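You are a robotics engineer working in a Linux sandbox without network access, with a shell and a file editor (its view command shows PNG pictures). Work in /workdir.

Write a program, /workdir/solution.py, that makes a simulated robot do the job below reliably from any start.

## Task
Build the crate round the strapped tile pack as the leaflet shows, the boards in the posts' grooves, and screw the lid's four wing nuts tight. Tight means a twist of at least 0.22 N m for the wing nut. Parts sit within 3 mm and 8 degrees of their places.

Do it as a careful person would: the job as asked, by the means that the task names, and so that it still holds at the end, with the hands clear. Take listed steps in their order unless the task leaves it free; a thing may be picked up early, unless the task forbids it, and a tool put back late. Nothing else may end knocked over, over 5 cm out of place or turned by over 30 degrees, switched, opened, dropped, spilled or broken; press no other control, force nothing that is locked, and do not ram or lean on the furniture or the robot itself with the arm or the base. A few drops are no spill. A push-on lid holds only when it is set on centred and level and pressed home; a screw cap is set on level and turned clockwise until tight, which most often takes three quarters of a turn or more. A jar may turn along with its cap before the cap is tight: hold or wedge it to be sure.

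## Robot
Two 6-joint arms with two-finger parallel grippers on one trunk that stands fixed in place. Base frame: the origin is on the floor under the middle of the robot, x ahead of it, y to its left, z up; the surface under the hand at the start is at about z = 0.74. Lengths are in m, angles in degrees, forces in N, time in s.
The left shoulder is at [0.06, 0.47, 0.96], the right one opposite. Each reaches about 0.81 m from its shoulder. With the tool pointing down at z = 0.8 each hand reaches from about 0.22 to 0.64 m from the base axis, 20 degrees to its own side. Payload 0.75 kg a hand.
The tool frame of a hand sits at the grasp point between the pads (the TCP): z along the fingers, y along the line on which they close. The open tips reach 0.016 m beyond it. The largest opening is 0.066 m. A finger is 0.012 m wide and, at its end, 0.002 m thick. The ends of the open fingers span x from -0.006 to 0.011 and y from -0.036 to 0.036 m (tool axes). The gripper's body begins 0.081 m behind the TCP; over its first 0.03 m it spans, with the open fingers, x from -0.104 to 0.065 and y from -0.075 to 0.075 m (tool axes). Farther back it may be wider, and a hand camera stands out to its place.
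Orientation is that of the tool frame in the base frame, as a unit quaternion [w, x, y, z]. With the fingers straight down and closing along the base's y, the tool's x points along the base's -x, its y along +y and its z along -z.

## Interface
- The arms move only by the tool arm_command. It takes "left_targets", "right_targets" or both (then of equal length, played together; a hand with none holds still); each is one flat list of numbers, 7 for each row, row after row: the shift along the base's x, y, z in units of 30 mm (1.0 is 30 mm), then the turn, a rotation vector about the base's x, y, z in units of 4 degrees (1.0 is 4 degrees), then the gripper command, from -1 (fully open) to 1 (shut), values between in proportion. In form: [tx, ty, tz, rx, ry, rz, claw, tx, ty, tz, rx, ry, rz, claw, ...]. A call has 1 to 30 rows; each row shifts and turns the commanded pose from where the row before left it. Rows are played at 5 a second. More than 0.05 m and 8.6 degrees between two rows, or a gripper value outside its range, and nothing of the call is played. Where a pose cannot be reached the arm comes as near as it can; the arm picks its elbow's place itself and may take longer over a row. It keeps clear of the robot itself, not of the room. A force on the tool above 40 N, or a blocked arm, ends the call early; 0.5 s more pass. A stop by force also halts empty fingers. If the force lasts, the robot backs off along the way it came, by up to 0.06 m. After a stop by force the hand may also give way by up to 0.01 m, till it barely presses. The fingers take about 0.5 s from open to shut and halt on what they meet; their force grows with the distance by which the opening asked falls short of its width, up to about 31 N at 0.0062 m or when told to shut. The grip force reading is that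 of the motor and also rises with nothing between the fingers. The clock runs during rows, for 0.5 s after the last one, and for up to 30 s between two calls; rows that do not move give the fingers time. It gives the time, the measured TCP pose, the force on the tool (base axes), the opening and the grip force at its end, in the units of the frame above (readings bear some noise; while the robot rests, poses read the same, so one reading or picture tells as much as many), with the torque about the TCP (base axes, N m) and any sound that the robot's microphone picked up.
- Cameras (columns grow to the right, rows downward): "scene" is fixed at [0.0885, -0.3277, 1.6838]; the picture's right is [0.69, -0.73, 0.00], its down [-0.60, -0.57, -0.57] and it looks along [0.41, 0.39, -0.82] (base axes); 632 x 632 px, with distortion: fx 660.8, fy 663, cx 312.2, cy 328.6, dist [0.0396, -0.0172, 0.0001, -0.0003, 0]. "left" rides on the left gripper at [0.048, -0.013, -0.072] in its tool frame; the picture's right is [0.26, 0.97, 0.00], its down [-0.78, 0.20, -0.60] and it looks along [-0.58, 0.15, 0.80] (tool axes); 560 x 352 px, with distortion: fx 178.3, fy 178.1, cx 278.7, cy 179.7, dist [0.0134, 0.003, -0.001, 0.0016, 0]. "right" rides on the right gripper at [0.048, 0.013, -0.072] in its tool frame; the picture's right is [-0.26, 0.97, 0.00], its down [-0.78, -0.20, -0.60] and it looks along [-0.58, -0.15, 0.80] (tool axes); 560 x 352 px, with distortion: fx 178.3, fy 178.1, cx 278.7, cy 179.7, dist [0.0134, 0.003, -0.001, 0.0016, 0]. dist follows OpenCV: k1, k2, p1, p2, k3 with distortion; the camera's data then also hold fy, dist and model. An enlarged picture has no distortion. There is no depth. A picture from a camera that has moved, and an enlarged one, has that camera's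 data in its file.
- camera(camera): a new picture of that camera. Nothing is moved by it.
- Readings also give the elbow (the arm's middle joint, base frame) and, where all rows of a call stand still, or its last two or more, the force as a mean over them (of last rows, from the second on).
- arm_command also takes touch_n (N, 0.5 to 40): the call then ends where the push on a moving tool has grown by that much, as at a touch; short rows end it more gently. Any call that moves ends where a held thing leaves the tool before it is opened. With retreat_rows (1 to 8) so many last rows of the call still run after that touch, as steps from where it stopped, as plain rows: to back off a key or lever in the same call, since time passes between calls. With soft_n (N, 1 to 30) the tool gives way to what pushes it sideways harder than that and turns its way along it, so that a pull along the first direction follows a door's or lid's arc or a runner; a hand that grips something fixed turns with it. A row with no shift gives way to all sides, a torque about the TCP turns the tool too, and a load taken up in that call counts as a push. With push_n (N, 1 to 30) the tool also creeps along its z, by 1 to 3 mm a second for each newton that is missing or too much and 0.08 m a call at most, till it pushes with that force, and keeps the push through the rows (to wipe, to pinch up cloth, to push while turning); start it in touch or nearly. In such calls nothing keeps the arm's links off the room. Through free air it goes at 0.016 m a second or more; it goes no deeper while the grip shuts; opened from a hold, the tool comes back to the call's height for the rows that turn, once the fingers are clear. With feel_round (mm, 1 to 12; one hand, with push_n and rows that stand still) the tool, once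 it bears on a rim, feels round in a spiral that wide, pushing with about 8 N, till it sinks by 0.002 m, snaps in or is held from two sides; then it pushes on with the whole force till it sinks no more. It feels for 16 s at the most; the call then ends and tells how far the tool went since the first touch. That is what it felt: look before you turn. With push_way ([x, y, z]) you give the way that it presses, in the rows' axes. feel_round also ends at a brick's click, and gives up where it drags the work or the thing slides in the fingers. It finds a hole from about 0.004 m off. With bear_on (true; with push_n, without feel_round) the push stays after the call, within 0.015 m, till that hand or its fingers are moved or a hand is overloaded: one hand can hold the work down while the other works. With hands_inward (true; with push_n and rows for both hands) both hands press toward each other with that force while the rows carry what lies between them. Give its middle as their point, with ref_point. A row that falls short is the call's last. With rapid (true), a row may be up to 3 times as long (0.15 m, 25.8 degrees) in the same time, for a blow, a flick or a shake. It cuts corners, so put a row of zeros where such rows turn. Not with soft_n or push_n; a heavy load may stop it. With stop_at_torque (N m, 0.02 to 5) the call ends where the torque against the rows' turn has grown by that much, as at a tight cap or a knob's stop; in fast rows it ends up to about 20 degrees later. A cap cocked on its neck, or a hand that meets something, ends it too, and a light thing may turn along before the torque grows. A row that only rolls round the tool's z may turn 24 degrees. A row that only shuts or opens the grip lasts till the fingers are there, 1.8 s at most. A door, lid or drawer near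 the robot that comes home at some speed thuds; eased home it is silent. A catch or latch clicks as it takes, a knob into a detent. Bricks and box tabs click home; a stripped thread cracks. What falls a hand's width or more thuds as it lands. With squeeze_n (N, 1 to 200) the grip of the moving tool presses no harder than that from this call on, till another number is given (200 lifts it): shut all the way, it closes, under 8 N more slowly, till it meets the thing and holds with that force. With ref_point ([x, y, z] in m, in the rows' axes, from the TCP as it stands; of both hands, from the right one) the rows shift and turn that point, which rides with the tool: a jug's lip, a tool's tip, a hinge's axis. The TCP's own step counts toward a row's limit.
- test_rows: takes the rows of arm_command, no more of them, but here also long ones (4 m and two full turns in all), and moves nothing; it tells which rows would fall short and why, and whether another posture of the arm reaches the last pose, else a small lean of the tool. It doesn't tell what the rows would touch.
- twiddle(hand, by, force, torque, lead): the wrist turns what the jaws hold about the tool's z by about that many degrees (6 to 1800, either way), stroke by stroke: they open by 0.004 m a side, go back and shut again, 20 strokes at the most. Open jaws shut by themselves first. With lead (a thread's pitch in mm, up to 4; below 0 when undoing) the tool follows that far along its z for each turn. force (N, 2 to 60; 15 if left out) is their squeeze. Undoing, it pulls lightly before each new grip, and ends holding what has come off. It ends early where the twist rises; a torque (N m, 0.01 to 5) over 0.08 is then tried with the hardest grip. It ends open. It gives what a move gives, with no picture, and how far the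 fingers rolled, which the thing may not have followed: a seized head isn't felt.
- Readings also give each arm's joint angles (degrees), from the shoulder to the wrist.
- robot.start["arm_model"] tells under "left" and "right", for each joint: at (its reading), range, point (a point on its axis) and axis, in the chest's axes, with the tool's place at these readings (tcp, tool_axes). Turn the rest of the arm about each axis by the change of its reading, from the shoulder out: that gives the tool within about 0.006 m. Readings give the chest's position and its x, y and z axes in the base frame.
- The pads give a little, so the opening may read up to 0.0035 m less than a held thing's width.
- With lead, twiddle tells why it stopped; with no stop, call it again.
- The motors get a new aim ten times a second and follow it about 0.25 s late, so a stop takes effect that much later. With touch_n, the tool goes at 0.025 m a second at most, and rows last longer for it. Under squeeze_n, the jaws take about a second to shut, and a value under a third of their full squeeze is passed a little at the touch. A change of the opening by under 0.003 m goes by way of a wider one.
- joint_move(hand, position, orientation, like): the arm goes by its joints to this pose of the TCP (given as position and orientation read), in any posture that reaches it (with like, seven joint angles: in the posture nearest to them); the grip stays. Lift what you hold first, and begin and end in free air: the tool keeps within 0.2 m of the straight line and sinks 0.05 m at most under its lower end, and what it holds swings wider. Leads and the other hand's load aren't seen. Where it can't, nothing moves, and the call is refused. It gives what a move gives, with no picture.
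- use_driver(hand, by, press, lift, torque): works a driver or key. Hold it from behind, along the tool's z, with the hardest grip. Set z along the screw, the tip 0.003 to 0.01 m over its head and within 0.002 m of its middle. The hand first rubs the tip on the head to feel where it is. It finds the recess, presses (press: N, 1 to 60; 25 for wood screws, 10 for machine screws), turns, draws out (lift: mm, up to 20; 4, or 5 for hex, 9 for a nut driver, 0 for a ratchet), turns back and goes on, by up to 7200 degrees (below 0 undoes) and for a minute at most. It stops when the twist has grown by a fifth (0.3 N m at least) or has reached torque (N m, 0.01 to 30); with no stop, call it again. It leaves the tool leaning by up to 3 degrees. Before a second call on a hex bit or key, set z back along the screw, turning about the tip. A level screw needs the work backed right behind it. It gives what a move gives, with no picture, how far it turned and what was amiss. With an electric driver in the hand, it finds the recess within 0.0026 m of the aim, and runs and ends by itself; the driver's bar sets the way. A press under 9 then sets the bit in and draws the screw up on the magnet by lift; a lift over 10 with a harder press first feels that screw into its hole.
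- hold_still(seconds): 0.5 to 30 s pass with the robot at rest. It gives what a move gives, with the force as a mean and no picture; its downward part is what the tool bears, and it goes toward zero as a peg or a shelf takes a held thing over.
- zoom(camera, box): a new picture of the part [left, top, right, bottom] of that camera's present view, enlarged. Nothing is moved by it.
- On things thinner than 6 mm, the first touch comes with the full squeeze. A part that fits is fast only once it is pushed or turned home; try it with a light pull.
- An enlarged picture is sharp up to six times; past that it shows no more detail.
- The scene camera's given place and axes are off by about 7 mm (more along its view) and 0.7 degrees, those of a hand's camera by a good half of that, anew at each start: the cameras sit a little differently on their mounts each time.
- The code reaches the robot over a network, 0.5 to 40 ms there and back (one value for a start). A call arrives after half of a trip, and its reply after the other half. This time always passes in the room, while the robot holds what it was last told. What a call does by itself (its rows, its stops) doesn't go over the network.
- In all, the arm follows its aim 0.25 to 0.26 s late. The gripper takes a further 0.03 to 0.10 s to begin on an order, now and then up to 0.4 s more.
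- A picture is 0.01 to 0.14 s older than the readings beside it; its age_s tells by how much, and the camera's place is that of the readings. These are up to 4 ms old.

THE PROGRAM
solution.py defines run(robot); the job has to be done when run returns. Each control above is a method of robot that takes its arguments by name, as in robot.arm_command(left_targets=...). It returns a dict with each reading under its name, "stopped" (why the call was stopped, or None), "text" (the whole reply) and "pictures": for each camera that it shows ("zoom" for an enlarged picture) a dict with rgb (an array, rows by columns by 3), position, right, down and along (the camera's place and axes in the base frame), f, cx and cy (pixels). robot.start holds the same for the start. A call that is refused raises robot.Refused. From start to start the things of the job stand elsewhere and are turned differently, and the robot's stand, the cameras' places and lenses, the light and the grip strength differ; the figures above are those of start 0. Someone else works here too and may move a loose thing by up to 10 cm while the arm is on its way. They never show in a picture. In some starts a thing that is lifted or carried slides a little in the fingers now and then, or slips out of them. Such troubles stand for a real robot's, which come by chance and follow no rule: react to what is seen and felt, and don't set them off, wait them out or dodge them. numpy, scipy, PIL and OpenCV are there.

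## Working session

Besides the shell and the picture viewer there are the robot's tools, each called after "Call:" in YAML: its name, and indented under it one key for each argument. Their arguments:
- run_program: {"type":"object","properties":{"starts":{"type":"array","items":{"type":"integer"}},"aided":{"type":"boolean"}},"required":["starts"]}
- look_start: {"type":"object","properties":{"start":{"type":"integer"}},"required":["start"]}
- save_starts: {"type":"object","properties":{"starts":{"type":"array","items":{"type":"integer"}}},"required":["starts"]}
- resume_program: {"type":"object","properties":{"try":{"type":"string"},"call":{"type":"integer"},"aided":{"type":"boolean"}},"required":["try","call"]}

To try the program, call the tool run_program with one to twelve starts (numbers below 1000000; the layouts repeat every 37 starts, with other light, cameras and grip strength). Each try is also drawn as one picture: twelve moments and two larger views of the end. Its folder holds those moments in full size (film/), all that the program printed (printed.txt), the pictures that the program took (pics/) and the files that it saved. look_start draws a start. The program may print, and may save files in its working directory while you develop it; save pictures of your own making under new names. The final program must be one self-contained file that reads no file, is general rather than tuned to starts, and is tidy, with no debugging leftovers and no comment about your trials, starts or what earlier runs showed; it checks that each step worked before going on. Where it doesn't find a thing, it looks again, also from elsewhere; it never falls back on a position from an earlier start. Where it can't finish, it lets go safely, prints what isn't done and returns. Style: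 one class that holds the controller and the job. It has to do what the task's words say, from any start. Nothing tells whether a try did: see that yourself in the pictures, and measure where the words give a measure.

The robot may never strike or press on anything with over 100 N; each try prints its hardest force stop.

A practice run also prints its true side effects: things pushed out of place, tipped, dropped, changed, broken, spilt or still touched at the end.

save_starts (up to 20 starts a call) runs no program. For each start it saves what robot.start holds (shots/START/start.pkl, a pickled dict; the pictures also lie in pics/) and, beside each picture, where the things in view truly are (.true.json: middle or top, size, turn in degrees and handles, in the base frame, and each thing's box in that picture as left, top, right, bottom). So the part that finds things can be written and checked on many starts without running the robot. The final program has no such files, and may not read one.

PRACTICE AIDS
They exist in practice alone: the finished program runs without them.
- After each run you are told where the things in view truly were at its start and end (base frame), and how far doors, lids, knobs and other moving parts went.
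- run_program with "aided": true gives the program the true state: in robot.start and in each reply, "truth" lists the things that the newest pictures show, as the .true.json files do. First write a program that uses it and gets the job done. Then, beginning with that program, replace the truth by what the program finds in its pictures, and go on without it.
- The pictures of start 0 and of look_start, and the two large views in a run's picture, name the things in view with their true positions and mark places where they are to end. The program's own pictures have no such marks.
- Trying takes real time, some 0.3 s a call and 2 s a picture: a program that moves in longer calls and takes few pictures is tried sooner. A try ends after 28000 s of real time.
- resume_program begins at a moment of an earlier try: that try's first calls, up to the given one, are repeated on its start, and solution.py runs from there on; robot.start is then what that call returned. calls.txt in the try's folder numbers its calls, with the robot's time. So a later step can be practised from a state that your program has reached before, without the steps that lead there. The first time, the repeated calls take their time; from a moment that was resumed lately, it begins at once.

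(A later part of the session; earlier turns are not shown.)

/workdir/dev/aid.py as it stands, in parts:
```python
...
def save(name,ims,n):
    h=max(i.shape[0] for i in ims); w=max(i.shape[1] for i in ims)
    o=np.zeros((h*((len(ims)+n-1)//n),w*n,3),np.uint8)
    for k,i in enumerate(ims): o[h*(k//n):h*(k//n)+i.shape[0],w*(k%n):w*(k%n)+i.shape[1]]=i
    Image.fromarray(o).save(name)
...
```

```bash
cd /workdir; cat src/h_job.py
```

```text
    # ------------------------------------------------------------ the wing nuts

    def start_nut(self, put):
        """Turns the held nut, which is pressed on its rod, into the thread and lets it go."""
        arm, part = put.arm, put.arm.held
        self.roll(arm, STROKE_END - arm.read[5], 12 * DEG)
        self.count_seated(part, put)
        part.seat = pose(put.S[:3, 3], turn_z(yaw_of(inverse(self.base.T) @ self.tool(arm) @ arm.grip)))
        self.slack = Record(part=part, put=put, strokes=0, idle=[0.07], tight=False)
        self.let_go(arm, arm.hold.opening)

    def over_nut(self, nut, lead=0.0, latest=30 * DEG):
        """The upright tool pose that has the fingertips beside the wings, clear of the lid, and turned past them by the lead.

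        Of the two such poses it is the one with the wrist less than half a turn before the latest angle.
        """
        S = self.base.T @ nut.part.seat
        T = pointing(S[:3, 3] + 0.0235 * UP, yaw_of(S) - lead, 0)
        return T if latest - np.pi <= joints_for(nut.put.arm.stand, T)[5] < latest else T @ pose(R=turn_z(np.pi))

    def set_spanner(self, nut, lead, latest, shift=0.0):
        """Turns the open jaws back and closes them half way, so that they stand beside the nut's wings like a spanner.

        Returns the wrist's angle at which they will meet the wings.
        """
        arm = nut.put.arm
        for _ in range(3):
            goal = self.over_nut(nut, lead, latest) @ pose([shift, 0, 0])
            q = joints_for(arm.stand, goal)
            self.set_gap(arm, nut.put.hold.opening)
            if not arm.aim_known:
                self.renew_aim(arm)
            self.roll(arm, q[5] - self.joints(arm)[5], 22 * DEG)
            self.come_over(arm, goal, tolerance=1.5 * MM, tries=4)
            self.ease(arm, goal)
            self.set_gap(arm, SPANNER)
            if arm.gap < SPANNER + 4 * MM:
                return q[5] - lead + WING_LAG
            nut.part.seat = nut.part.seat @ pose(R=turn_z(60 * DEG))
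        raise RuntimeError("the jaws do not get beside the nut's wings")

    def note_wings(self, nut, contact):
        """Keeps track of the wings, which the spanner has pushed ahead since the wrist's angle of contact."""
        nut.part.seat = nut.part.seat @ pose(R=turn_z(min(0, contact - self.joints(nut.put.arm)[5])))

    def pull_tight(self, nut):
        """Turns a nut on in small steps; returns whether the twist has got well over what is asked.

        A twist that stays a little lower counts too, since the whole crate then turns on the table.
        """
        arm, twists = nut.put.arm, np.zeros(1)
        contact = self.set_spanner(nut, 32 * DEG, 70 * DEG, -PAD[0])
        while twists[-2:].mean() < TWIST and (twists > 0.17).sum() < 16 and len(twists) < (45 if twists.max() > 0.1 else 25):
            self.roll(arm, 2 * DEG)
            self.trace("stroke", arm, nut.put, None)
            twists = np.append(twists, arm.twist - np.median(nut.idle))
        self.note_wings(nut, contact)
        self.trace("pull", twists)
        nut.part.twist = max(twists[-2:].mean(), np.median(twists[-7:]))
        return twists[-2:].mean() >= TWIST or np.median(twists[-7:]) > TWIST - 0.07

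    def inspect(self, nut):
        """Lifts the open jaws off a nut and measures it and the crate anew; returns whether the nut is down on the lid."""
        arm = nut.put.arm
        self.set_gap(arm, nut.put.hold.opening)
        self.slide(arm, raised(self.tool(arm), 0.035 + (self.over_nut(nut) - self.tool(arm))[2, 3]), 0.008)
        return self.sits(nut.put, nut.part, NUT_SPREAD)

    def run_down(self, nut):
        """Turns a nut stroke by stroke, slowly toward the end, and pulls it tight where the twist rises.

        A stroke that forces the jaws apart or aside may have pushed the crate, which is then looked at again.
        """
        arm, pulls = nut.put.arm, 0
        for _ in range(max(14 - nut.strokes, 6)):
            contact = self.set_spanner(nut, 9 * DEG, 30 * DEG)
            nut.strokes += 1
            step, torque = (16 * DEG, 0.2) if nut.strokes <= QUICK_STROKES else (3.7 * DEG, 0.14)
            stopped = self.roll(arm, STROKE_END - arm.read[5], step, stop_at_torque=torque)
            self.trace("stroke", arm, nut.put, stopped)
            self.note_wings(nut, contact)
            rough = arm.gap > SPANNER + 1.2 * MM or np.hypot(*(self.tool(arm) - self.over_nut(nut))[:2, 3]) > 4 * MM
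            if not stopped and arm.twist < np.median(nut.idle) + 0.15:
                nut.idle.append(arm.twist)
            elif self.pull_tight(nut):
                return
            else:
                rough, pulls = True, pulls + 1
            if pulls == 2:
                break
            if rough or nut.strokes == QUICK_STROKES + 3:
                self.inspect(nut)
        raise RuntimeError("the nut does not get tight")

    def tighten(self, nut):
        """Tightens a nut that has been started on its rod, and checks that it is down on the lid."""
        put, arm = nut.put, nut.put.arm
        if nut.strokes or apart(self.tool(arm), self.over_nut(nut))[0] > 0.025:
            arm.claw = claw_for(put.hold.opening)
            self.attend(put, *(raised(self.over_nut(nut), height) for height in (0.035, 0)))
            if self.measure(put, nut.part, NUT_SPREAD)[0].score < 0.12 and nut.strokes > 18:
                self.slack = None
                self.lose(nut.part, "the nut is not on its rod")
        if not nut.tight:
            self.run_down(nut)
            nut.tight = True
        nut.tight = self.inspect(nut) or nut.strokes > QUICK_STROKES
        if not nut.tight:
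            raise RuntimeError("the nut is not down on the lid")
        nut.part.place, self.slack = put.seat, None

    # ------------------------------------------------------------ sliding the base into reach

    def ways_to_station(self):
        """Paths along the table that end with all rods of the base in reach from straight above, the best first."""
        start = np.array([*self.base.T[:2, 3], yaw_of(self.base.T)])
        steps = np.stack(np.meshgrid(np.arange(-36, 7), np.arange(-26, 27), np.arange(-20, 21), indexing="ij"), axis=-1)
        places, first = (start + steps * [0.01, 0.01, 5 * DEG]).reshape(-1, 3), np.flatnonzero(~steps.any(-1))[0]
        small = [part for part in self.loose if part.kind in ("post", "nut")]
        room = room_map(without(self.things(self.base), *small), 0)
        rim = np.array([point for point in footprint(BASE) if (np.abs(point) > BASE.high[:2] - MM).any()])
        rooms = np.concatenate([looked_up(room, spread_on_table(some, rim)).min(1) for some in np.array_split(places, 20)])
        overhang = self.front - spread_on_table(places, BASE.corners)[..., 0].min(1)
        allowed = (rooms > min(0.006, rooms[first] - MM)) & (overhang < max(0.022, overhang[first] + MM))
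        tolls = np.where(allowed, 0.03 + 1e-5 / (rooms + MM) ** 2, np.inf)
        costs, before = cheapest_paths(tolls.reshape(steps.shape[:3]), first)
        shoulders = np.array([arm.stand[:2, 3] for arm in self.arms])
        rods = np.linalg.norm(spread_on_table(places, BASE.rods)[:, :, None] - shoulders, axis=3).min(2).max(1)
        middle = np.linalg.norm(places[:, None, :2] - shoulders, axis=2).max(1)
        costs += np.maximum(rods - 0.5, 0) ** 2 * 500 + np.maximum(rods - 0.535, 0) ** 2 * 4000
        costs += np.maximum(middle - 0.56, 0) * 15 + 0.04 / (rooms + 0.01)
        costs += np.maximum(overhang, 0) * 20 + np.abs(places[:, 2] - start[2]) * 0.5 + np.where(rods < 0.564, 0, np.inf)
        costs[first] -= 1.5
        ways = []
        for last in np.argsort(costs)[:300]:
            cells = [last]
            while before[cells[0]] >= 0:
                cells.insert(0, before[cells[0]])
            swept = spread_on_table(places[cells[1:]], rim)
            hits = [part for part in small if np.linalg.norm(swept - part.T[:2, 3], axis=2).min(initial=1) < 0.036]
            ways.append(Record(cost=costs[last] + 0.5 * len(hits), path=[on_table(*place) for place in places[cells]], hits=hits))
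        return easiest_first(ways)

    def pinches_for(self, path):
        """For each arm a hold on a rod of the base, and the joint angles with which it follows the path; or None.

        Where the tools cannot turn as far as the base does, the rods turn between the fingers.
        """
        heights, own_heights = height_map(self.things(), ROOMY), height_map([self.base], ROOMY)
        holds = [way for arm in self.arms for way in easiest_first(
            Record(arm=arm, hold=hold, cost=self.take_effort(arm, hold, path[0], heights)) for hold in ROD_HOLDS)]
        for lag in (0, 0.5, 1):
            ways = {arm.hand: [] for arm in self.arms}
            for way in holds:
                rod, stand = pose([*way.hold.corner, 0]), way.arm.stand
                poses = [T @ rod @ pose(R=turn_z(lag * yaw_of(inverse(T) @ path[0]))) @ inverse(rod) @ way.hold.G for T in path]
                way.joints = [joints_for(stand, T) for T in poses]
                if (all(map(within_reach, way.joints)) and self.reach(way.arm, raised(poses[-1], 0.04)) is not None
                        and all(rise_to_clear(own_heights, apply(path[0] @ inverse(T), arm_points(stand, q, way.hold.opening))) < 0
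                                for T, q in zip(path[::-3], way.joints[::-3]))):
                    way.balls = [arm_balls(stand, q) for q in way.joints[:1] + way.joints[::-3]]
                    ways[way.arm.hand].append(way)
            for left, right in sorted(itertools.product(*ways.values()), key=lambda pair: pair[0].cost + pair[1].cost):
                if left.hold.corner != right.hold.corner and all(room_between(a, b) > 0.02 for a, b in zip(left.balls, right.balls)):
                    return left, right
        return None

    def slide_base(self, path, pinches):
        """Takes the base by two of its rods and slides it along the path."""
        for k, way in enumerate(pinches):
            self.hover(way.arm, self.base, way.hold, other_yields=k == 0)
        for way in pinches:
            self.grasp(way.arm, self.base, way.hold)
        self.follow(*((way.arm, way.joints[1:]) for way in pinches), learn=0)
        self.base.T = path[-1]
        for way in pinches:
            self.set_gap(way.arm, way.hold.opening)
        for way in pinches:
            self.slide(way.arm, raised(self.tool(way.arm), 0.04), 0.008)
        for way in pinches:
            self.refit(way.arm, self.base)

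    def bring_base(self):
        """Slides the base to where the hands can work on all of it, and first stands aside what it would hit or hem in."""
        for way in self.ways_to_station()[::10]:
            pinches = len(way.path) > 1 and self.pinches_for(way.path)
            if pinches is not None:
                break
        else:
            raise RuntimeError("there is no way to bring the base into reach")
        self.trace("station", way, pinches)
        crate = Record(shape=CRATE, T=way.path[-1])
        taken = [crate, *(Record(shape=BASE, T=T) for T in way.path)]
        later = [part for part in without(self.loose, *way.hits) if part.kind not in ("pack", "post")]
        parts = way.hits + [part for part in later if self.tightness(part, [crate, *self.fixtures]) > self.tightness(part, self.fixtures)]
        while parts:
            self.make_room(parts, taken)
            parts = without(parts, self.relay(self.easiest_relay(self.takeable(parts), taken=taken)))
        if pinches:
            self.slide_base(way.path, pinches)

    # ------------------------------------------------------------ the job

    def free_seats(self, seats):
        return without(seats, *(part.place for part in self.seated))

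    def within_grasp(self, parts, puts):
        """A plan to take one of the parts straight to a seat; first stands one elsewhere if that makes it much easier."""
        for _ in range(3):
            options = self.takeable(parts)
            plan = self.direct_plan(options, puts)
            detour = self.easiest_relay(options, puts, limit=plan.take.cost + plan.put.cost - 0.5 if plan else np.inf)
            if plan and not detour:
                return plan
            leaning = [Record(arm=puts[0].arm, hold=hold, cost=hold.cost) for hold in HOLDS[parts[0].kind] if hold.tilt in (30, 60)]
            parts = [self.relay(detour or self.easiest_relay(options, leaning) or self.cleared_relay(options, puts))]
        raise RuntimeError("the %s is out of reach" % parts[0].kind)

    def fill_seat(self, seats):
        """Puts one part into one of the seats."""
        if not self.slack:
            seats = [seat for seat in seats if seat.kind == seats[0].kind]
            parts = [part for part in self.loose if part.kind == seats[0].kind]
            self.make_room(parts)
            puts = self.ways_to_seat(seats)
            if not puts:
                raise RuntimeError("no %s can be brought to its place" % seats[0].kind)
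            plan = self.within_grasp(parts, puts)
            self.trace("plan", plan)
            self.pick(plan.take.arm, plan.part, plan.take.hold)
            self.approach(plan.put)
            goal = self.enter(plan.put)
            if plan.part.kind != "nut":
                return self.let_down(plan.put, goal)
            self.start_nut(plan.put)
        return self.tighten(self.slack)

    def prepare(self):
        self.scan_for_base()
        self.learn_arms()

    def put_away(self, arm):
        """Stands the held part on a free spot."""
        self.rise(arm)
        hold = Record(**{**vars(arm.hold), "G": raised(standing_hold(arm), 0.008)})
        plan = self.relay_plan(arm.held, [Record(arm=arm, hold=hold, cost=0)], self.things())
        if plan is None:
            raise RuntimeError("there is no room to put the %s down" % arm.held.kind)
        self.set_down(arm, plan.T)

    def empty_hands(self):
        """Stands held parts on free spots. Fingers that carry no part open before anything moves."""
        for arm in self.arms:
            if arm.claw == 1 and not arm.held:
                self.set_gap(arm, arm.gap + 0.02)
        if self.lost is self.base:
            self.find_crate()
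        for arm in self.arms:
            if arm.held:
                self.put_away(arm)

    def recover(self):
        """Empties the hands, looks for what is lost and stands up what has fallen over."""
        self.empty_hands()
        if self.lost:
            self.search()
        for part in [part for part in self.loose if part.kind not in PARTS]:
            self.put_away(self.take_upright(part))

    def persist(self, step, first):
        """Takes a step after a first one that sets things right. Where either goes wrong, takes both anew."""
        for _ in range(7):
            try:
                first()
                return step()
            except (RuntimeError, ValueError, IndexError, cv2.error, self.robot.Refused) as error:
                self.trace("trouble", error)
                print("A step is broken off, because %s." % error)
                trouble = error
        raise RuntimeError(trouble)

    def stand_clear(self):
        for arm in self.arms:
            self.park(arm)

    def abandon(self, arm):
        """Lowers a part that could not be put away onto whatever lies under it, and lets it go."""
        points = arm_points(arm.stand, self.joints(arm), arm.gap, self.load_points(arm))
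        self.slide(arm, raised(self.tool(arm), rise_to_clear(height_map(self.things(), TIGHT), points)), 0.006)
        self.let_go(arm, arm.hold.opening)
        self.rise(arm)

    def build(self):
        """Does the whole job, or else stops safely and tells what is not done."""
        try:
            for step in (self.prepare, self.survey, self.find_front, self.bring_base):
                self.persist(step, self.recover)
            for _, seats in STEPS:
                while self.free_seats(seats):
                    self.persist(lambda: self.fill_seat(self.free_seats(seats)), self.recover)
            twists = ", ".join("%.2f" % part.twist for part in self.seated if part.kind == "nut")
            print("The crate is built. The wing nuts took twists of %s N m." % twists)
        except RuntimeError as error:
            print("Not done: %s, because %s." % (", ".join(name for name, seats in STEPS if self.free_seats(seats)), error))
        self.lost = None
        try:
            self.persist(self.stand_clear, self.empty_hands)
        except RuntimeError as error:
            print("The hands are not parked, because %s." % error)
            for arm in self.arms:
                if arm.held:
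                    self.abandon(arm)


def run(robot):
    CrateBuilder(robot).build()
```

```bash
cd /workdir; ls runs/058_start261/pics/*.png | sed 's/.*\///' | sort -n | tail -70 | tr '\n' ' '; ls runs/058_start261/film; grep -n "twiddle" runs/058_start261/calls.txt
```

```text
1114_zoom.png 1115_zoom.png 1117_zoom.png 1118_zoom.png 1119_zoom.png 1120_zoom.png 1124_zoom.png 1125_zoom.png 1126_zoom.png 1127_zoom.png 1131_zoom.png 1132_zoom.png 1133_zoom.png 1134_zoom.png 1138_zoom.png 1144_zoom.png 1148_zoom.png 1150_zoom.png 1152_zoom.png 1153_zoom.png 1155_zoom.png 1158_zoom.png 1162_zoom.png 1166_zoom.png 1167_zoom.png 1168_zoom.png 1169_zoom.png 1176_zoom.png 1177_zoom.png 1178_zoom.png 1179_zoom.png 1181_zoom.png 1182_zoom.png 1183_zoom.png 1184_zoom.png 1283_zoom.png 1284_zoom.png 1285_zoom.png 1286_zoom.png 1288_zoom.png 1290_zoom.png 1291_zoom.png 1294_zoom.png 1297_zoom.png 1301_zoom.png 1304_zoom.png 1311_zoom.png 1316_zoom.png 1319_zoom.png 1323_zoom.png 1329_zoom.png 1330_zoom.png 1331_zoom.png 1332_zoom.png 1335_zoom.png 1336_zoom.png 1337_zoom.png 1338_zoom.png 1340_zoom.png 1341_zoom.png 1342_zoom.png 1343_zoom.png 1345_zoom.png 1346_zoom.png 1347_zoom.png 1348_zoom.png 1447_zoom.png 1448_zoom.png 1449_zoom.png 1450_zoom.png 00_0s.png
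01_52s.png
02_99s.png
03_168s.png
04_268s.png
05_425s.png
06_700s.png
07_864s.png
08_1067s.png
09_1313s.png
10_1622s.png
11_1965s.png
```

```bash
cd /workdir; cat src/g_handle.py
```

```text
    # ------------------------------------------------------------ choosing how to hold a part

    def effort(self, arm, hold, T, above, gap, heights, fall=0.0):
        """How awkward it is to have a part in that hold at T and so far above, and how far short of T the hand has to stop."""
        q = self.reach(arm, T @ hold.G)
        top = None if q is None else self.reach(arm, raised(T @ hold.G, above))
        if top is None or np.abs(top - q).max() > 50 * DEG:
            return np.inf, 0.0
        short = max(0.0, rise_to_clear(heights, arm_points(arm.stand, q, gap)))
        stretch = stretch_cost(min(q[2], top[2]))
        if hold.heavy:
            stretch += max(0.0, 70 * DEG - joints_for(arm.stand, raised(T @ hold.G, 0.13))[2]) / (8 * DEG)
        return np.inf if short > fall else hold.cost + short / 0.02 + stretch + (q[3] / (70 * DEG)) ** 2, short

    def take_effort(self, arm, hold, T, heights):
        return self.effort(arm, hold, T, 0.045, hold.opening, heights)[0]

    def ways_to_take(self, part, heights, cramped=False):
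        """The arms and holds in which a part can be taken up, the easiest first; those like one that failed come late."""
        def shunned(arm, hold):
            return 3 * sum(way.part is part and way.arm is arm and apart(way.hold.G, hold.G)[1] < 25 * DEG for way in self.mishaps)

        holds, alone = HOLDS[part.kind], height_map([part, *self.fixtures], ROOMY)
        if cramped or all(self.take_effort(arm, hold, part.T, alone) > 4 for arm, hold in itertools.product(self.arms, holds)):
            holds = holds + [aslant(hold, side * angle) for hold in holds for side in (-1, 1) for angle in (4, 8, 13, 19, 26)]
        return easiest_first(Record(arm=arm, hold=hold, cost=self.take_effort(arm, hold, part.T, heights) + shunned(arm, hold))
                             for arm, hold in itertools.product(self.arms, holds))

    def takeable(self, parts):
        """Those of the parts that can be taken up, each with its ways; with less room to spare only if there are none else."""
        for margins, cramped in SQUEEZES:
            heights = height_map(self.things(), margins)
            options = [(part, ways) for part in parts for ways in [self.ways_to_take(part, heights, cramped)] if ways]
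            if options:
                break
        return sorted(options, key=lambda option: option[1][0].cost)

    def tightness(self, part, things):
        """How cramped the fingers are at a part among the things: 0 where they have room, 3 where they cannot get at it."""
        return next((k for k, (margins, cramped) in enumerate(SQUEEZES)
                     if self.ways_to_take(part, height_map([part, *things], margins), cramped)), len(SQUEEZES))

    def ways_to_seat(self, seats):
        """The arms and holds in which a part can be brought into one of the seats, the easiest first."""
        heights, ways = height_map(self.things(), TIGHT), []
        for seat, arm in itertools.product(seats, self.arms):
            for S, hold in itertools.product(seat.poses, HOLDS[seat.kind]):
                T = self.base.T @ S
                if seat.kind != "nut" or (hold.tilt == 0 and hold.width > 0.03 and joints_for(arm.stand, T @ hold.G)[5] < -115 * DEG):
                    cost, short = self.effort(arm, hold, T, seat.mouth - S[2, 3] + seat.hover, hold.width + RELEASE, heights, seat.fall)
                    ways.append(Record(arm=arm, hold=hold, seat=seat, S=S, cost=cost, short=short))
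        return easiest_first(ways)

    def direct_plan(self, options, puts):
        """A takeable part and a way to seat it that go well together, or None. Parts near the crate are taken first."""
        plans = []
        for part, takes in options:
            distance = min(np.linalg.norm((part.T - self.base.T)[:2, 3]), 0.25)
            plans += [Record(part=part, take=take, put=put, cost=take.cost + put.cost + 10 * distance)
                      for take in takes for put in puts if take.arm is put.arm and (take.hold.square or take.hold) is put.hold]
        return next(iter(easiest_first(plans)), None)

    def roomy_spots(self, part, things, points):
        """Poses at the points that keep a part clear of the things, with costs that prefer roomy and near ones."""
        places = np.array([(x, y, yaw * DEG) for x, y in points for yaw in range(0, 360, 30)]).reshape(-1, 3)
        rooms = looked_up(room_map(things, self.front), spread_on_table(places, footprint(part.shape))).min(1)
        return [(on_table(*place), 0.04 / room + 2 * np.linalg.norm(place[:2] - self.base.T[:2, 3]))
                for place, room in zip(places, rooms) if room > 0.012]

    def free_spots(self, part, things):
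        """Poses in which a part could stand, and their costs: on the table, on top of the crate, or on an empty rack."""
        spots = self.roomy_spots(part, things, itertools.product(np.arange(self.front, 0.64, 0.025), np.arange(-0.45, 0.5, 0.025)))
        if any(other.kind == "lid" for other in self.seated):
            spots += [(self.base.T @ S, 2.0) for S in LID_SPOTS]
        elif part.kind in TAKING_OVER and self.seated:
            spots += [(self.base.T @ S, 6.0) for S in PACK_SPOTS]
        elif part.kind == "lid":
            racks = [thing for thing in things if thing.shape is RACK]
            middles = [(a.T + b.T)[:2, 3] / 2 for a, b in itertools.combinations(racks, 2) if apart(a.T, b.T)[0] < 0.05]
            spots += [(raised(T, RACK.high[2]), cost + 6) for T, cost in self.roomy_spots(part, without(things, *racks), middles)]
        return map(np.array, zip(*spots))

    def relay_plan(self, part, takes, things, puts=(), limit=np.inf, margins=AMPLE):
        """One of the ways to take a part, and a spot among the things from which one of the puts can be made; or None."""
        heights, best, (spots, costs) = height_map(things, margins), Record(cost=limit), self.free_spots(part, things)
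        puts = easiest_first({(put.arm.hand, id(put.hold)): put for put in puts[::-1]}.values())[:16]
        sides = [(ways, least_costs(ways, spots)) for ways in (puts, takes) if ways]
        bounds = costs + sum(least.min(1) for _, least in sides)
        for k in itertools.takewhile(lambda k: bounds[k] < best.cost, np.argsort(bounds)):
            cost = bounds[k]
            for ways, least in sides:
                rest, cost, take = cost - least[k].min(), np.inf, None
                for i in itertools.takewhile(lambda i: rest + least[k, i] < min(cost, best.cost), np.argsort(least[k])):
                    way = ways[i]
                    total = rest + way.cost + self.take_effort(way.arm, way.hold.square or way.hold, spots[k], heights)
                    cost, take = (total, way) if total < cost else (cost, take)
            if cost < best.cost:
                best = Record(cost=cost, part=part, take=take, T=spots[k])
        return best if best.cost < limit else None

    def easiest_relay(self, options, puts=(), taken=(), ignored=(), limit=np.inf):
        """A plan to stand one of the takeable parts elsewhere, off the taken spots but maybe on ignored parts; or None."""
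        plans = (self.relay_plan(part, takes, [*self.things(part, *ignored), *taken], puts, limit, margins)
                 for margins in (AMPLE, ROOMY)[:1 + (limit == np.inf)] for part, takes in options)
        return next(filter(None, plans), None)

    # ------------------------------------------------------------ taking up and setting down

    def refit(self, arm, part):
        """Corrects the pose of a standing thing from the hand's picture; forgets a loose part that is no longer there."""
        kind, others = KINDS[part.kind], self.things(part)
        view = self.snap(arm, apply(part.T, part.shape.corners), 0.015, 3)
        fit = closest_fit(view, kind, round_about(part.T, 5 * MM), others, (5, 2.5, 1.2, 0.6))
        self.trace("refit", view, part, fit, others)
        least = kind.least * (0.4 if fit.weakest > 0.08 else 0.8)
        if fit.score < least or fit.count < 40 or apart(fit.T, part.T)[1] > 30 * DEG:
            self.lose(part, "the %s is not where it was" % part.kind)
        part.T = levelled(fit.T @ pose(UP * part.shape.high[2]), fit.T[2, 3] - TABLE)

    def lose(self, part, why):
        self.loose, self.seated, self.lost = without(self.loose, part), without(self.seated, part), part
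        raise RuntimeError(why)

    def hover(self, arm, part, hold, **options):
        arm.claw = claw_for(hold.opening)
        self.travel(arm, raised(part.T @ hold.G, clearing(part, hold) + 0.014), **options)

    def grasp(self, arm, part, hold):
        """Comes down on a part and closes the fingers on it; returns its pose in the tool's axes."""
        depth = clearing(part, hold)
        for _ in range(3):
            self.refit(arm, part)
            miss = apply(inverse(raised(part.T @ hold.G, depth)) @ self.tool(arm), PAD) - PAD
            if np.linalg.norm(miss) < 3 * MM:
                break
            self.come_over(arm, raised(part.T @ hold.G, depth), [PAD], 1.2 * MM)
        flat = max(0.0, apply(hold.G, PAD)[2] - part.shape.high[2] + MM)
        self.slide(arm, raised(part.T @ hold.G, -flat), 0.006)
        self.trace("grasp", apply(inverse(part.T @ hold.G) @ self.tool(arm), PAD) - PAD)
        grip = inverse(self.tool(arm)) @ part.T
        if hold.square:
            self.set_gap(arm, 0, squeeze_n=200 if hold.heavy else 6)
            self.trace("shut", arm.gap)
            self.slide(arm, raised(self.tool(arm), 0.022), 0.004)
        self.set_gap(arm, 0, squeeze_n=200)
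        self.trace("shut", arm.gap)
        if not gripping(arm, hold):
            self.set_gap(arm, hold.opening)
            self.lose(part, "the fingers did not close on the %s" % part.kind)
        return centred(grip, hold.square or hold)

    def pick(self, arm, part, hold):
        """Takes a loose part up."""
        self.mishaps.append(Record(part=part, arm=arm, hold=hold))
        self.hover(arm, part, hold)
        arm.grip = self.grasp(arm, part, hold)
        self.mishaps.pop()
        arm.held, arm.hold = part, hold.square or hold
        self.slide(arm, raised(self.tool(arm), 0.03), 0.006)
        self.check_grip(arm)
        self.insist_on_grip(arm)

    def load(self, arm):
        """The held part as a thing to be fitted: it may have slid between the pads, but stays square to them."""
        part, T = arm.held, self.tool(arm) @ centred(arm.grip, arm.hold)
        if not gripping(arm, arm.hold):
            arm.held, part.T = None, T
            self.lose(part, "the %s has slipped out of the fingers" % part.kind)
        across = np.abs(arm.hold.G[:3, 1])
        return Record(shape=part.shape, T=T, spread=np.r_[(2 - 1.7 * across) * MM, (0.15 + 2 * across) * DEG])

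    def check_grip(self, arm):
        """Makes sure that the hand still has its part and finds how far that has sunk or swung; returns the picture."""
        thing, pads = self.load(arm), self.tool(arm) @ pose(PAD)
        view = self.snap(arm, apply(thing.T, thing.shape.corners), 0.015, 3)
        starts = [raised(pads @ pose(R=turn_y(swing * DEG)) @ inverse(pads) @ thing.T, -sink * MM)
                  for sink in (0, 6, 12, 18) for swing in (0, -7, 7, -14, 14)]
        fit = best_fit([view], thing.shape, starts, thing.spread, (4, 2, 1, 0.5))
        self.trace("grip", view, arm, fit)
        if fit.score > 0.3 and fit.count > 60:
            arm.grip = inverse(self.tool(arm)) @ fit.T
        return view

    @staticmethod
    def insist_on_grip(arm):
        """Gives up a grip in which the part has swung far, been pushed up or sunk to the fingertips.

        A nut that is held by its wing tips is cocked where the opening is less than the pads' give explains.
        """
        if arm.held.kind == "nut" and 0.03 < arm.gap < arm.hold.width - 1.9 * MM:
            raise RuntimeError("the nut is cocked between the fingers")
        meant, held_at = apply(arm.hold.G, PAD)[2], apply(inverse(arm.grip), PAD)[2]
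        highest = (meant + arm.held.shape.high[2]) / 2 + 4 * MM
        if apart(arm.grip, inverse(arm.hold.G))[1] > 12 * DEG or not meant / 2 < held_at < highest:
            raise RuntimeError("the %s has slid in the fingers" % arm.held.kind)

    def set_down(self, arm, T):
        """Stands the held part at the pose T."""
        part = arm.held
        self.travel(arm, raised(T @ inverse(arm.grip), 0.03))
        self.check_grip(arm)
        goal = T @ standing_hold(arm)
        self.come_over(arm, raised(goal, 0.007), apply(arm.grip, FEET.get(part.kind, np.zeros((1, 3)))), 1.5 * MM)
        self.slide(arm, raised(goal, -0.002), 0.003)
        part.T = levelled(self.tool(arm) @ arm.grip, T[2, 3] - TABLE)
        self.let_go(arm, arm.hold.opening)
        self.slide(arm, raised(self.tool(arm), clearing(part, arm.hold) + 0.008), 0.008)
        self.refit(arm, part)

    def let_go(self, arm, gap):
        self.set_gap(arm, gap)
        arm.held = None

    def relay(self, plan):
        """Stands a part elsewhere, and returns it."""
        if plan is None:
            raise RuntimeError("there is no way to bring the next part into reach")
        self.trace("relay", plan)
        self.pick(plan.take.arm, plan.part, plan.take.hold)
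        self.set_down(plan.take.arm, plan.T)
        return plan.part

    def stand_aside(self, parts, taken):
        while parts:
            parts = without(parts, self.relay(self.easiest_relay(self.takeable(parts), taken=taken)))

    def make_room(self, parts, taken=()):
        """Stands other parts aside until the fingers can get at one of the given ones."""
        for (margins, cramped), count, part in itertools.product(SQUEEZES, range(5), parts):
            near = sorted(without(self.loose, part), key=lambda other: apart(other.T, part.T)[0])[:count]
            if self.ways_to_take(part, height_map(self.things(*near), margins), cramped):
                self.stand_aside(near, [*taken, Record(shape=CRATE, T=part.T)])
                return

    def cleared_relay(self, options, puts):
        """A plan to stand a part where nuts have lain, which are first stood aside; or None."""
        nuts = without([part for part in self.loose if part.kind == "nut"], *(part for part, _ in options))
        plan = self.easiest_relay(options, puts, ignored=nuts)
        if plan:
            spot = Record(shape=plan.part.shape, T=plan.T)
            self.stand_aside([nut for nut in nuts if looked_up(room_map([spot], 0), nut.T[:3, 3]) < 0.04], [spot])
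        return plan

    # ------------------------------------------------------------ parts that have fallen over

    def meeting_plan(self, giver):
        """A pose of the lying board that a hand holds, the board's upright axes, and a hold for the other hand."""
        own, plans = inverse(giver.grip), []
        holds = [hold for hold in TAKING_OVER[standing(giver.held.kind)] if hold.G[0, 3] * own[0, 3] < 0]
        for upright, hold, lean, yaw in itertools.product(BOARD_UPRIGHT, holds, (30, 45, 60), range(0, 360, 20)):
< truncated lines 252-289 >
...urn plan.upright

    def drag_plan(self, part):
        """A near spot where the fingers get beside a lying part, and an arm and a hold whose fingertips can drag it there."""
        others, ground = self.things(part), np.pad(footprint(part.shape, 0.004), ((0, 0), (0, 1)))
        room, heights = room_map(others, self.front), height_map(others, TIGHT)
        for distance, heading in itertools.product((0.025, 0.045, 0.07), np.arange(12) * np.pi / 6):
            path = [pose(step * turn_z(heading)[:, 0]) @ part.T for step in np.linspace(0, distance, 6)]
            rooms = [looked_up(room, apply(T, ground)).min() for T in path]
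            moved = Record(kind=part.kind, shape=part.shape, T=path[-1])
            if min(rooms[1:]) > min(rooms[0], 3 * MM) and self.tightness(moved, others) == 0:
                tops = [raised(T, part.shape.high[2]) for T in path]
                ways = easiest_first(Record(arm=arm, hold=hold, T=moved.T, cost=max(self.take_effort(arm, hold, T, heights) for T in tops))
                                     for arm, hold in itertools.product(self.arms, FINGERTIPS_ON))
                if ways:
                    return ways[0]
        raise RuntimeError("the %s is out of reach" % part.kind)

    def drag(self, part, plan):
        """Sets the fingertips on a lying part and slides it along the table."""
        arm, G = plan.arm, raised(plan.hold.G, part.shape.high[2])
        arm.claw = claw_for(plan.hold.opening)
        self.travel(arm, raised(part.T @ G, 0.03))
        self.come_over(arm, raised(part.T @ G, 0.008), [PAD], 2 * MM)
        for T in (part.T, plan.T):
            self.slide(arm, raised(T @ G, -0.013), 0.004)
        part.T = plan.T
        self.slide(arm, raised(self.tool(arm), 0.04), 0.008)
        self.refit(arm, part)

    def take_upright(self, part):
        """Takes up a part that has fallen over, so that a hand holds it as it would a standing one; returns that arm."""
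        self.make_room([part])
        if not self.takeable([part]):
            self.drag(part, self.drag_plan(part))
        take = self.takeable([part])[0][1][0]
        self.pick(take.arm, part, take.hold)
        if "board" in part.kind:
            arm, upright = take.arm.other, self.hand_over(take.arm)
        else:
            arm, upright = take.arm, min(POST_UPRIGHT, key=lambda U: (take.arm.grip @ U)[2, 2])
        part.kind = standing(part.kind)
        part.shape, arm.grip = KINDS[part.kind].shape, arm.grip @ upright
        arm.hold = Record(**{**vars(arm.hold), "G": inverse(upright) @ arm.hold.G})
        self.check_grip(arm)
        return arm

    # ------------------------------------------------------------ bringing a part into its seat

    def watching_pose(self, put, goals):
        """Where the free hand's camera sees a seat from the side, between its open fingers, clear of the other arm at its goals."""
        arm, heights, lid = put.arm.other, height_map(self.things(), WIDE), put.seat.kind == "lid"
        target, busy = apply(self.base.T, [*put.S[:2, 3], put.seat.mouth - 0.02 * lid]), swept_balls(put.arm, goals)
        points = apply(inverse(put.hold.G), KINDS[put.seat.kind].shape.corners * [0.7, 0.7, 0.1])
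        places = []
        for distance, rise, swing in itertools.product((0.27, 0.33, 0.4)[lid:], (20, 28, 38, 48), range(55, 150, 15)):
            way = turn_z(swing * DEG * arm.side)[:, 0] * np.cos(rise * DEG) + UP * np.sin(rise * DEG)
            eye = target + distance * way
            goal = self.viewpoint(arm, eye, target, off_axis=26 * DEG, aside=7 * DEG * arm.side)
            q = self.reach(arm, goal)
            if (q is not None and q[2] > BENT and room_between(arm_balls(arm.stand, q), busy) > 0.04
                    and rise_to_clear(heights, arm_points(arm.stand, q, 0.066)) < -0.01):
                hidden = blocked(points, apply(inverse(goals[0]), eye), gripper_shape(round(put.hold.width / MM)).solids, 0).mean()
                endways = abs(way @ goals[0][:3, 0]) * (2.5 if "board" in put.seat.kind else 1)
                places.append(Record(goal=goal, cost=3 * hidden + endways + 5 * distance + abs(rise - 26) / 20 + abs(swing - 100) / 90))
        if not places:
            raise RuntimeError("the %s arm finds no place to watch from" % arm.hand)
        return easiest_first(places)[0].goal

    def attend(self, put, high, low):
        """Takes the working arm to the high pose over a seat, and the other one to where it watches the way down to the low one."""
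        self.rise(put.arm)
        turns = range(8 if put.seat.kind == "nut" else 1)
        watcher, goal = put.arm.other, self.watching_pose(put, [high] + [low @ pose(R=turn_z(k * np.pi / 4)) for k in turns])
        watcher.claw = -1.0
        self.travel(watcher, goal)
        self.travel(put.arm, high)
        if self.parked(watcher):
            self.travel(watcher, goal, other_yields=False)

    @staticmethod
    def crate_shape(parts):
        """The base with the given seated parts on it."""
        return joined([Record(shape=BASE, T=pose()), *(Record(shape=part.shape, T=part.seat) for part in parts)])

    def neighbours(self, kind, S):
        """The seated parts whose play matters for a seat: the two posts beside a board, or the lid under a nut."""
        return [part for part in self.seated
                if part.kind == "lid" or ("board" in kind and part.kind == "post" and np.hypot(*(part.seat - S)[:2, 3]) < 0.08)]

    def measure(self, put, part, spread=None):
        """Fits the crate and a part to both hands' pictures. The part is held, or else within the spread of its seat.

        Returns the part's fit and the pose of its seat; that of a board is taken from the grooves of the posts.
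        """
        arm, S, near, start = put.arm, put.S, without(self.neighbours(part.kind, put.S), part), levelled(self.base.T)
        views = [self.check_grip(arm) if arm.held else self.snap(arm, apply(start @ S, part.shape.corners), 0.015, 3)]
        thing = self.load(arm) if arm.held else Record(shape=part.shape, T=start @ part.seat, spread=spread)
        opening = apply(start @ raised(S, put.seat.mouth - S[2, 3]), part.shape.corners * [1, 1, 0])
        whole, own = apply(start, BASE.corners), np.vstack([apply(thing.T, part.shape.corners), opening])
        views += [self.snap(arm.other, whole, 0.01, 6, CAMERA_DOUBT), self.snap(arm.other, own, 0.012, 6, CAMERA_DOUBT)]
        if part.kind == "lid":
            tips = sorted(apply(start, BASE.rods[:, [0, 1, 3]]), key=lambda tip: np.linalg.norm(tip - views[1].camera[:3, 3]))
            views += [self.snap(arm.other, [tip], 0.03, 6, CAMERA_DOUBT) for tip in tips[:2]]
        else:
            views.append(self.snap(arm, whole, 0.0, 3))
        nut = part.kind == "nut"
        frame = [] if nut else [other for other in without(self.seated, *near, part) if other.kind == "post"]
        rest, others = without(self.seated, part, *near, *frame), self.fixtures + without(self.loose, part)
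        rough = best_fit(views, joined(built_on(pose(), near)) if nut else self.crate_shape(frame + near), round_about(start, 4 * MM)[::2],
                         spread_of(4, 1 + nut, 0.3, 2), (5, 2.5, 1), [thing, *others, *built_on(start, rest)], 0.44)
        if nut:
            anchor = Record(shape=rod_end_shape(*S[:2, 3] / MM), T=rough.T, spread=spread_of(0.8, 0.25, 0.02, 0.02))
        else:
            anchor = Record(shape=self.crate_shape(frame), T=levelled(rough.T @ pose(UP * put.seat.mouth)), spread=spread_of(3, 1, 0.3, 2))
        thing.T = thing.T if arm.held else anchor.T @ part.seat
        things = [anchor, thing, *built_on(anchor.T, near)]
        base, fit, *sides = fit_together(views, things, others + built_on(anchor.T, rest))
        self.trace("measure", [base, fit, *sides], things, others + built_on(anchor.T, rest), views, arm)
        if sides[0].score < 0.65 * near[0].score if nut else max(rough.score, base.score) < 0.25:
            self.lose(self.base, "the crate is not where it was")
        self.base.T, goal = levelled(base.T @ pose(UP * put.seat.mouth)), base.T @ S
        if len(sides) == 2:
            along = goal[:3, 0]
            first, second = sorted(sides, key=lambda side: side.T[:3, 3] @ along)
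            ends = [apply(inverse(goal) @ side.T, np.r_[0.011 * np.round(side.T[:3, :2].T @ along * way), 0.104])
                    for side, way in ((first, 1), (second, -1))]
            x, y, _ = ends[1] - ends[0]
            goal = goal @ pose(np.mean(ends, axis=0) * [1, 1, 0], turn_z(np.arctan2(y, x)))
        return fit, goal

    def jiggle(self, arm, T, radius, twist, descent=0.0):
        """Presses the held part down to the pose T while it circles and twists a little, to find its way in."""
        shares = np.arange(1, 41) / 40
        circling = [T @ pose(radius * min(0.3 + share, 1) * turn_z(10 * np.pi * share)[:, 0] + UP * descent * max(1 - 1.25 * share, 0),
                             turn_z(twist * np.sin(7 * np.pi * share))) for share in shares]
        self.follow((arm, [joints_for(arm.stand, P @ inverse(arm.grip)) for P in [*circling, T]]), learn=0)

    def approach(self, put):
        """Brings the held part high over its seat, where the other hand watches it."""
        T = self.base.T @ put.S @ inverse(put.arm.grip)
        self.attend(put, raised(T, put.seat.mouth - put.S[2, 3] + put.seat.hover), raised(T, put.short))

    def errors_at_mouth(self, put, lean):
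        """How far the held part's feet are from the mouth of its seat, and the pose of the seat, shifted lengthwise by the lean."""
        fit, goal = self.measure(put, put.arm.held)
        put.arm.grip, feet, goal = inverse(self.tool(put.arm)) @ fit.T, FEET[put.seat.kind], goal @ pose([lean, 0, 0])
        errors = apply(inverse(raised(goal, put.seat.mouth - put.S[2, 3])) @ fit.T, feet) - feet
        self.trace("align", errors)
        sunk = errors[:, 2] < -put.seat.bite
        return Record(aside=np.hypot(*errors.T[:2]).max(), low=errors[:, 2].min(), high=errors[:, 2].max(),
                      sunk_end=np.sign(feet[sunk, 0].sum()) * (len(feet) == 2),
                      inside=sunk.all() and np.abs(errors[:, :2]).max() < 3.5 * MM), goal

    def enter(self, put):
        """Lines the held part up with its seat and lets it down until it is guided; returns the pose of the seat.

        Where only one end of a part has gone in, the next try is aimed a little toward that end.
        """
        arm, entry, presses, target, lean = put.arm, put.seat.mouth - put.S[2, 3], 0, None, 0.0
        for attempt in range(18):
            errors, goal = self.errors_at_mouth(put, lean)
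            if errors.inside:
                return goal
            if errors.low < MM:
                self.slide(arm, raised(self.tool(arm), 0.008 - errors.low), 0.004)
                lean = np.clip(lean + 0.6 * MM * errors.sunk_end, -1.8 * MM, 1.8 * MM)
            self.insist_on_grip(arm)
            if not (MM < errors.low and errors.high < 8 * MM and errors.aside < put.seat.play * (1 + attempt / 8)):
                seen = raised(goal, entry + 0.005) @ inverse(arm.grip)
                target = between(target, seen, 0.6) if attempt > 1 and target is not None and errors.aside < 3 * MM else seen
                self.come_over(arm, target, apply(arm.grip, FEET[put.seat.kind]), 0.55 * put.seat.play, 7)
                continue
            if presses:
                self.jiggle(arm, raised(goal, entry - 0.006), (1.2 + 0.3 * presses) * MM, (0.4 + 0.2 * presses) * DEG, 0.008)
            else:
                self.slide(arm, raised(goal, entry - 0.006) @ inverse(arm.grip), 0.003)
            presses, target = presses + 1, None
        raise RuntimeError("the %s does not go in" % put.seat.kind)

    def let_down(self, put, goal):
        """Lowers the held part, which is guided already, as far as the hand can follow it, lets go and checks that it sits."""
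        arm, part, entry = put.arm, put.arm.held, put.seat.mouth - put.S[2, 3]
        hand = arm_points(arm.stand, joints_for(arm.stand, goal @ inverse(arm.grip)), arm.hold.width + RELEASE)
        short = np.clip(rise_to_clear(height_map(self.things(), TIGHT), hand), 0, entry - 0.012) if put.seat.fall else 0
        end, out = raised(goal, short - 1.5 * MM), raised(goal, entry + 0.01) @ inverse(arm.grip)
        height = (self.tool(arm) @ arm.grip - end)[2, 3]
        for stop in np.linspace(height, 0, int(height / 0.04) + 2)[1:]:
            left = self.slide(arm, raised(end, stop) @ inverse(arm.grip), 0.006, 0.5 * (stop > 0))
            for radius in (1.0, 1.5, 2.0):
                self.trace("down", (self.tool(arm) @ arm.grip - raised(end, stop))[:3, 3])
                if left < (8 if stop else 4.5) * MM:
                    break
                self.jiggle(arm, raised(end, stop - MM), radius * MM, (3 if part.kind == "post" else 1) * DEG, left + 4 * MM)
                left = (self.tool(arm) @ arm.grip - end)[2, 3] - stop
            if left > 8 * MM and put.seat.fall and short + stop + left < entry - 0.025:
                break
            if left > 8 * MM:
                self.slide(arm, out, 0.006)
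                raise RuntimeError("the %s sticks on its way down" % part.kind)
        released, part.T = self.tool(arm), goal
        self.let_go(arm, arm.hold.width + RELEASE)
        self.slide(arm, raised(released, max(entry * ("board" in part.kind), clearing(part, arm.hold) + 0.008)), 0.008)
        self.count_seated(part, put)
        if not self.sits(put, part, spread_of(1, 2, 1, 1)):
            self.take_back(arm, part, released, out)
        part.place = put.seat

    def take_back(self, arm, part, released, out):
        """Takes a part that does not sit out of the crate again, if it is still where it was let go."""
        why = "the %s does not sit in its place" % part.kind
        self.slide(arm, released, 0.004)
        self.set_gap(arm, 0)
        if not gripping(arm, arm.hold):
            self.set_gap(arm, arm.hold.width + RELEASE)
            self.lose(part, why)
        arm.held, self.loose, self.seated = part, [*self.loose, part], without(self.seated, part)
        self.slide(arm, out, 0.006)
        raise RuntimeError(why)

    def sits(self, put, part, spread):
        """Whether the pictures show a part that has been let go in its seat, and not beside it or caught above it."""
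        fit, goal = self.measure(put, part, spread)
        self.trace("seated", fit, goal)
        top, part.score = part.shape.high * UP, fit.score
        x, y, z = apply(inverse(goal) @ fit.T, top) - top
        aside = abs(y) if "board" in part.kind else np.hypot(x, y)
        return fit.score > 0.2 and aside < 7 * MM and z < (4.5 if part.kind in ("post", "nut") else 8) * MM

    def count_seated(self, part, put):
        part.seat, part.place = put.S, None
        self.loose = without(self.loose, part)
        self.seated.append(part)
```

View /workdir/runs/058_start261/film.png

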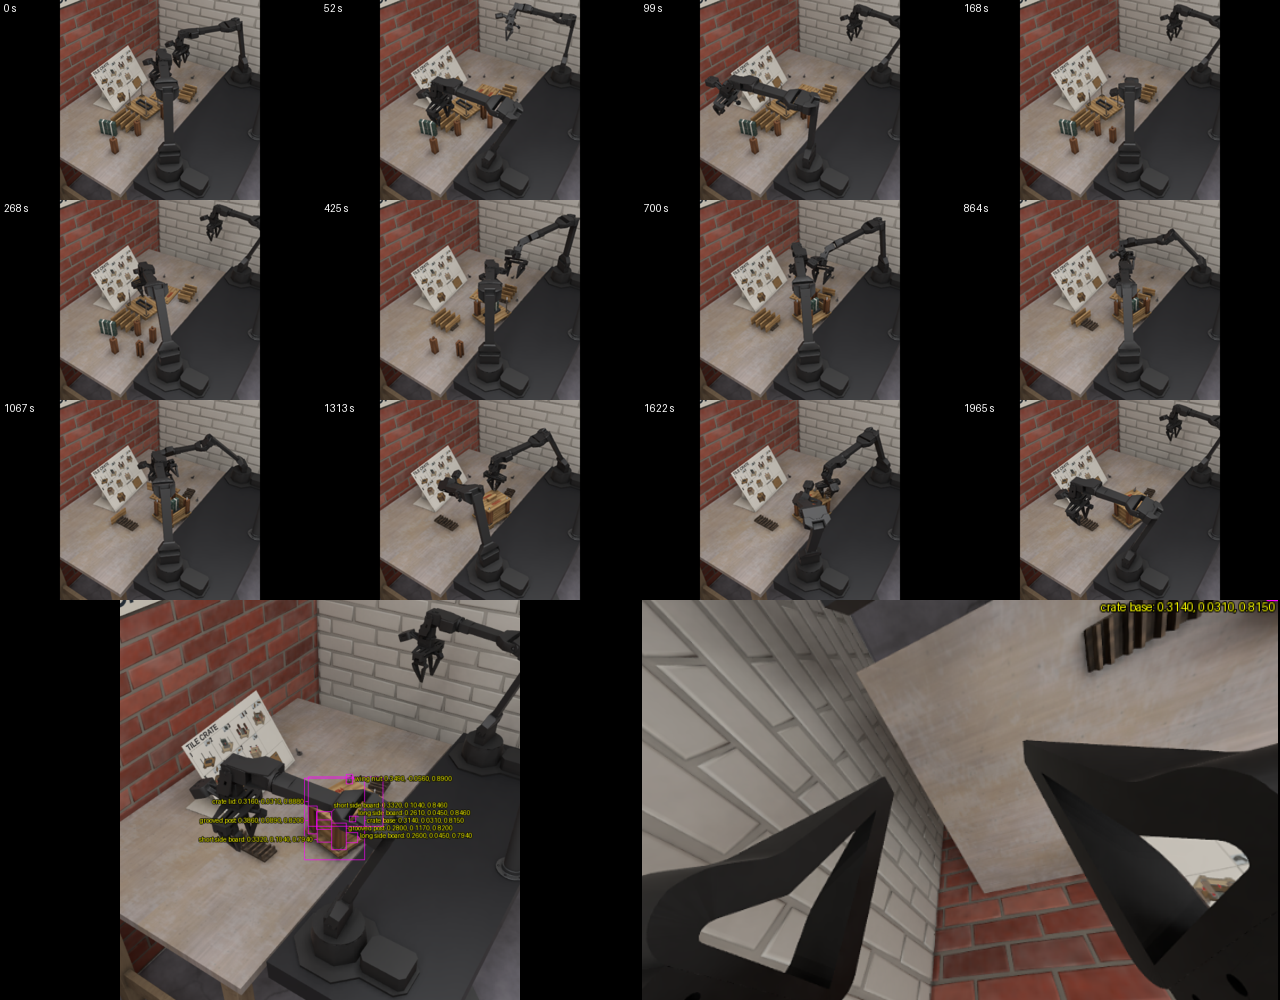

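```bash
cd /workdir/runs/058_start261; python3 - <<'E'
from PIL import Image
import glob
fs=sorted(glob.glob('film/*.png'))
ims=[Image.open(f) for f in fs]
print([i.size for i in ims])
sel=[0,4,5,7,8,9,10,11]
W=Image.new('RGB',(4*480,2*480))
for k,i in enumerate(sel):
    im=ims[i].convert('RGB'); s=im.size[0]/632
    W.paste(im.crop([int(v*s) for v in (220,170,480,430)]).resize((480,480),Image.LANCZOS).point(lambda v:min(255,v*1.4)),((k%4)*480,(k//4)*480))
W.save('/tmp/f261.png')
E
awk '$4!="arm_command"' calls.txt | awk '$2>1250' | awk '{printf "%s:%s:%s ", $1,$2,substr($4,1,1)}' | fold -w 200
```

```text
[(640, 400), (640, 400), (640, 400), (640, 400), (640, 400), (640, 400), (640, 400), (640, 400), (640, 400), (640, 400), (640, 400), (640, 400)]
990:1372.2:j 1010:1389.3:z 1011:1389.4:z 1012:1389.4:z 1013:1389.4:z 1015:1396.2:z 1017:1398.1:z 1019:1401.1:z 1020:1401.6:z 1022:1405.2:z 1025:1408.7:z 1027:1411.8:z 1028:1412.2:z 1030:1416.1:z 1033:
1419.7:z 1037:1423.9:z 1038:1424.8:j 1043:1440.8:z 1044:1441.0:z 1045:1441.0:z 1046:1441.0:z 1050:1446.8:z 1051:1446.9:z 1052:1447.0:z 1053:1447.0:z 1055:1449.0:z 1056:1449.1:z 1057:1449.1:z 1058:1449
.2:z 1062:1453.9:z 1063:1454.1:z 1064:1454.1:z 1065:1454.1:z 1068:1464.0:z 1069:1464.1:z 1070:1464.2:z 1071:1464.2:z 1075:1473.5:z 1081:1480.2:z 1085:1490.7:z 1087:1492.5:z 1089:1495.5:z 1090:1496.0:z
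 1092:1499.5:z 1095:1503.0:z 1099:1507.5:z 1103:1520.9:z 1104:1521.0:z 1105:1521.1:z 1106:1521.1:z 1113:1532.2:z 1114:1532.4:z 1115:1532.4:z 1116:1532.4:z 1118:1534.5:z 1119:1534.7:z 1120:1534.7:z 112
1:1534.7:z 1192:1675.3:j 1218:1696.2:z 1219:1696.2:z 1220:1696.2:z 1221:1696.2:z 1223:1702.1:z 1225:1705.0:z 1226:1705.6:z 1228:1711.7:z 1231:1715.3:z 1235:1720.0:z 1238:1725.7:z 1245:1734.9:z 1248:17
41.5:j 1250:1747.7:z 1253:1751.3:z 1257:1755.6:z 1263:1774.3:z 1264:1774.3:z 1265:1774.4:z 1266:1774.4:z 1269:1778.1:z 1270:1778.3:z 1271:1778.3:z 1272:1778.3:z 1274:1780.3:z 1275:1780.5:z 1276:1780.5
:z 1277:1780.5:z 1279:1782.4:z 1280:1782.5:z 1281:1782.6:z 1282:1782.6:z 1355:1924.8:j 1379:1945.3:z 1380:1945.3:z 1381:1945.4:z 1382:1945.4:z 1384:1960.8:j 
```

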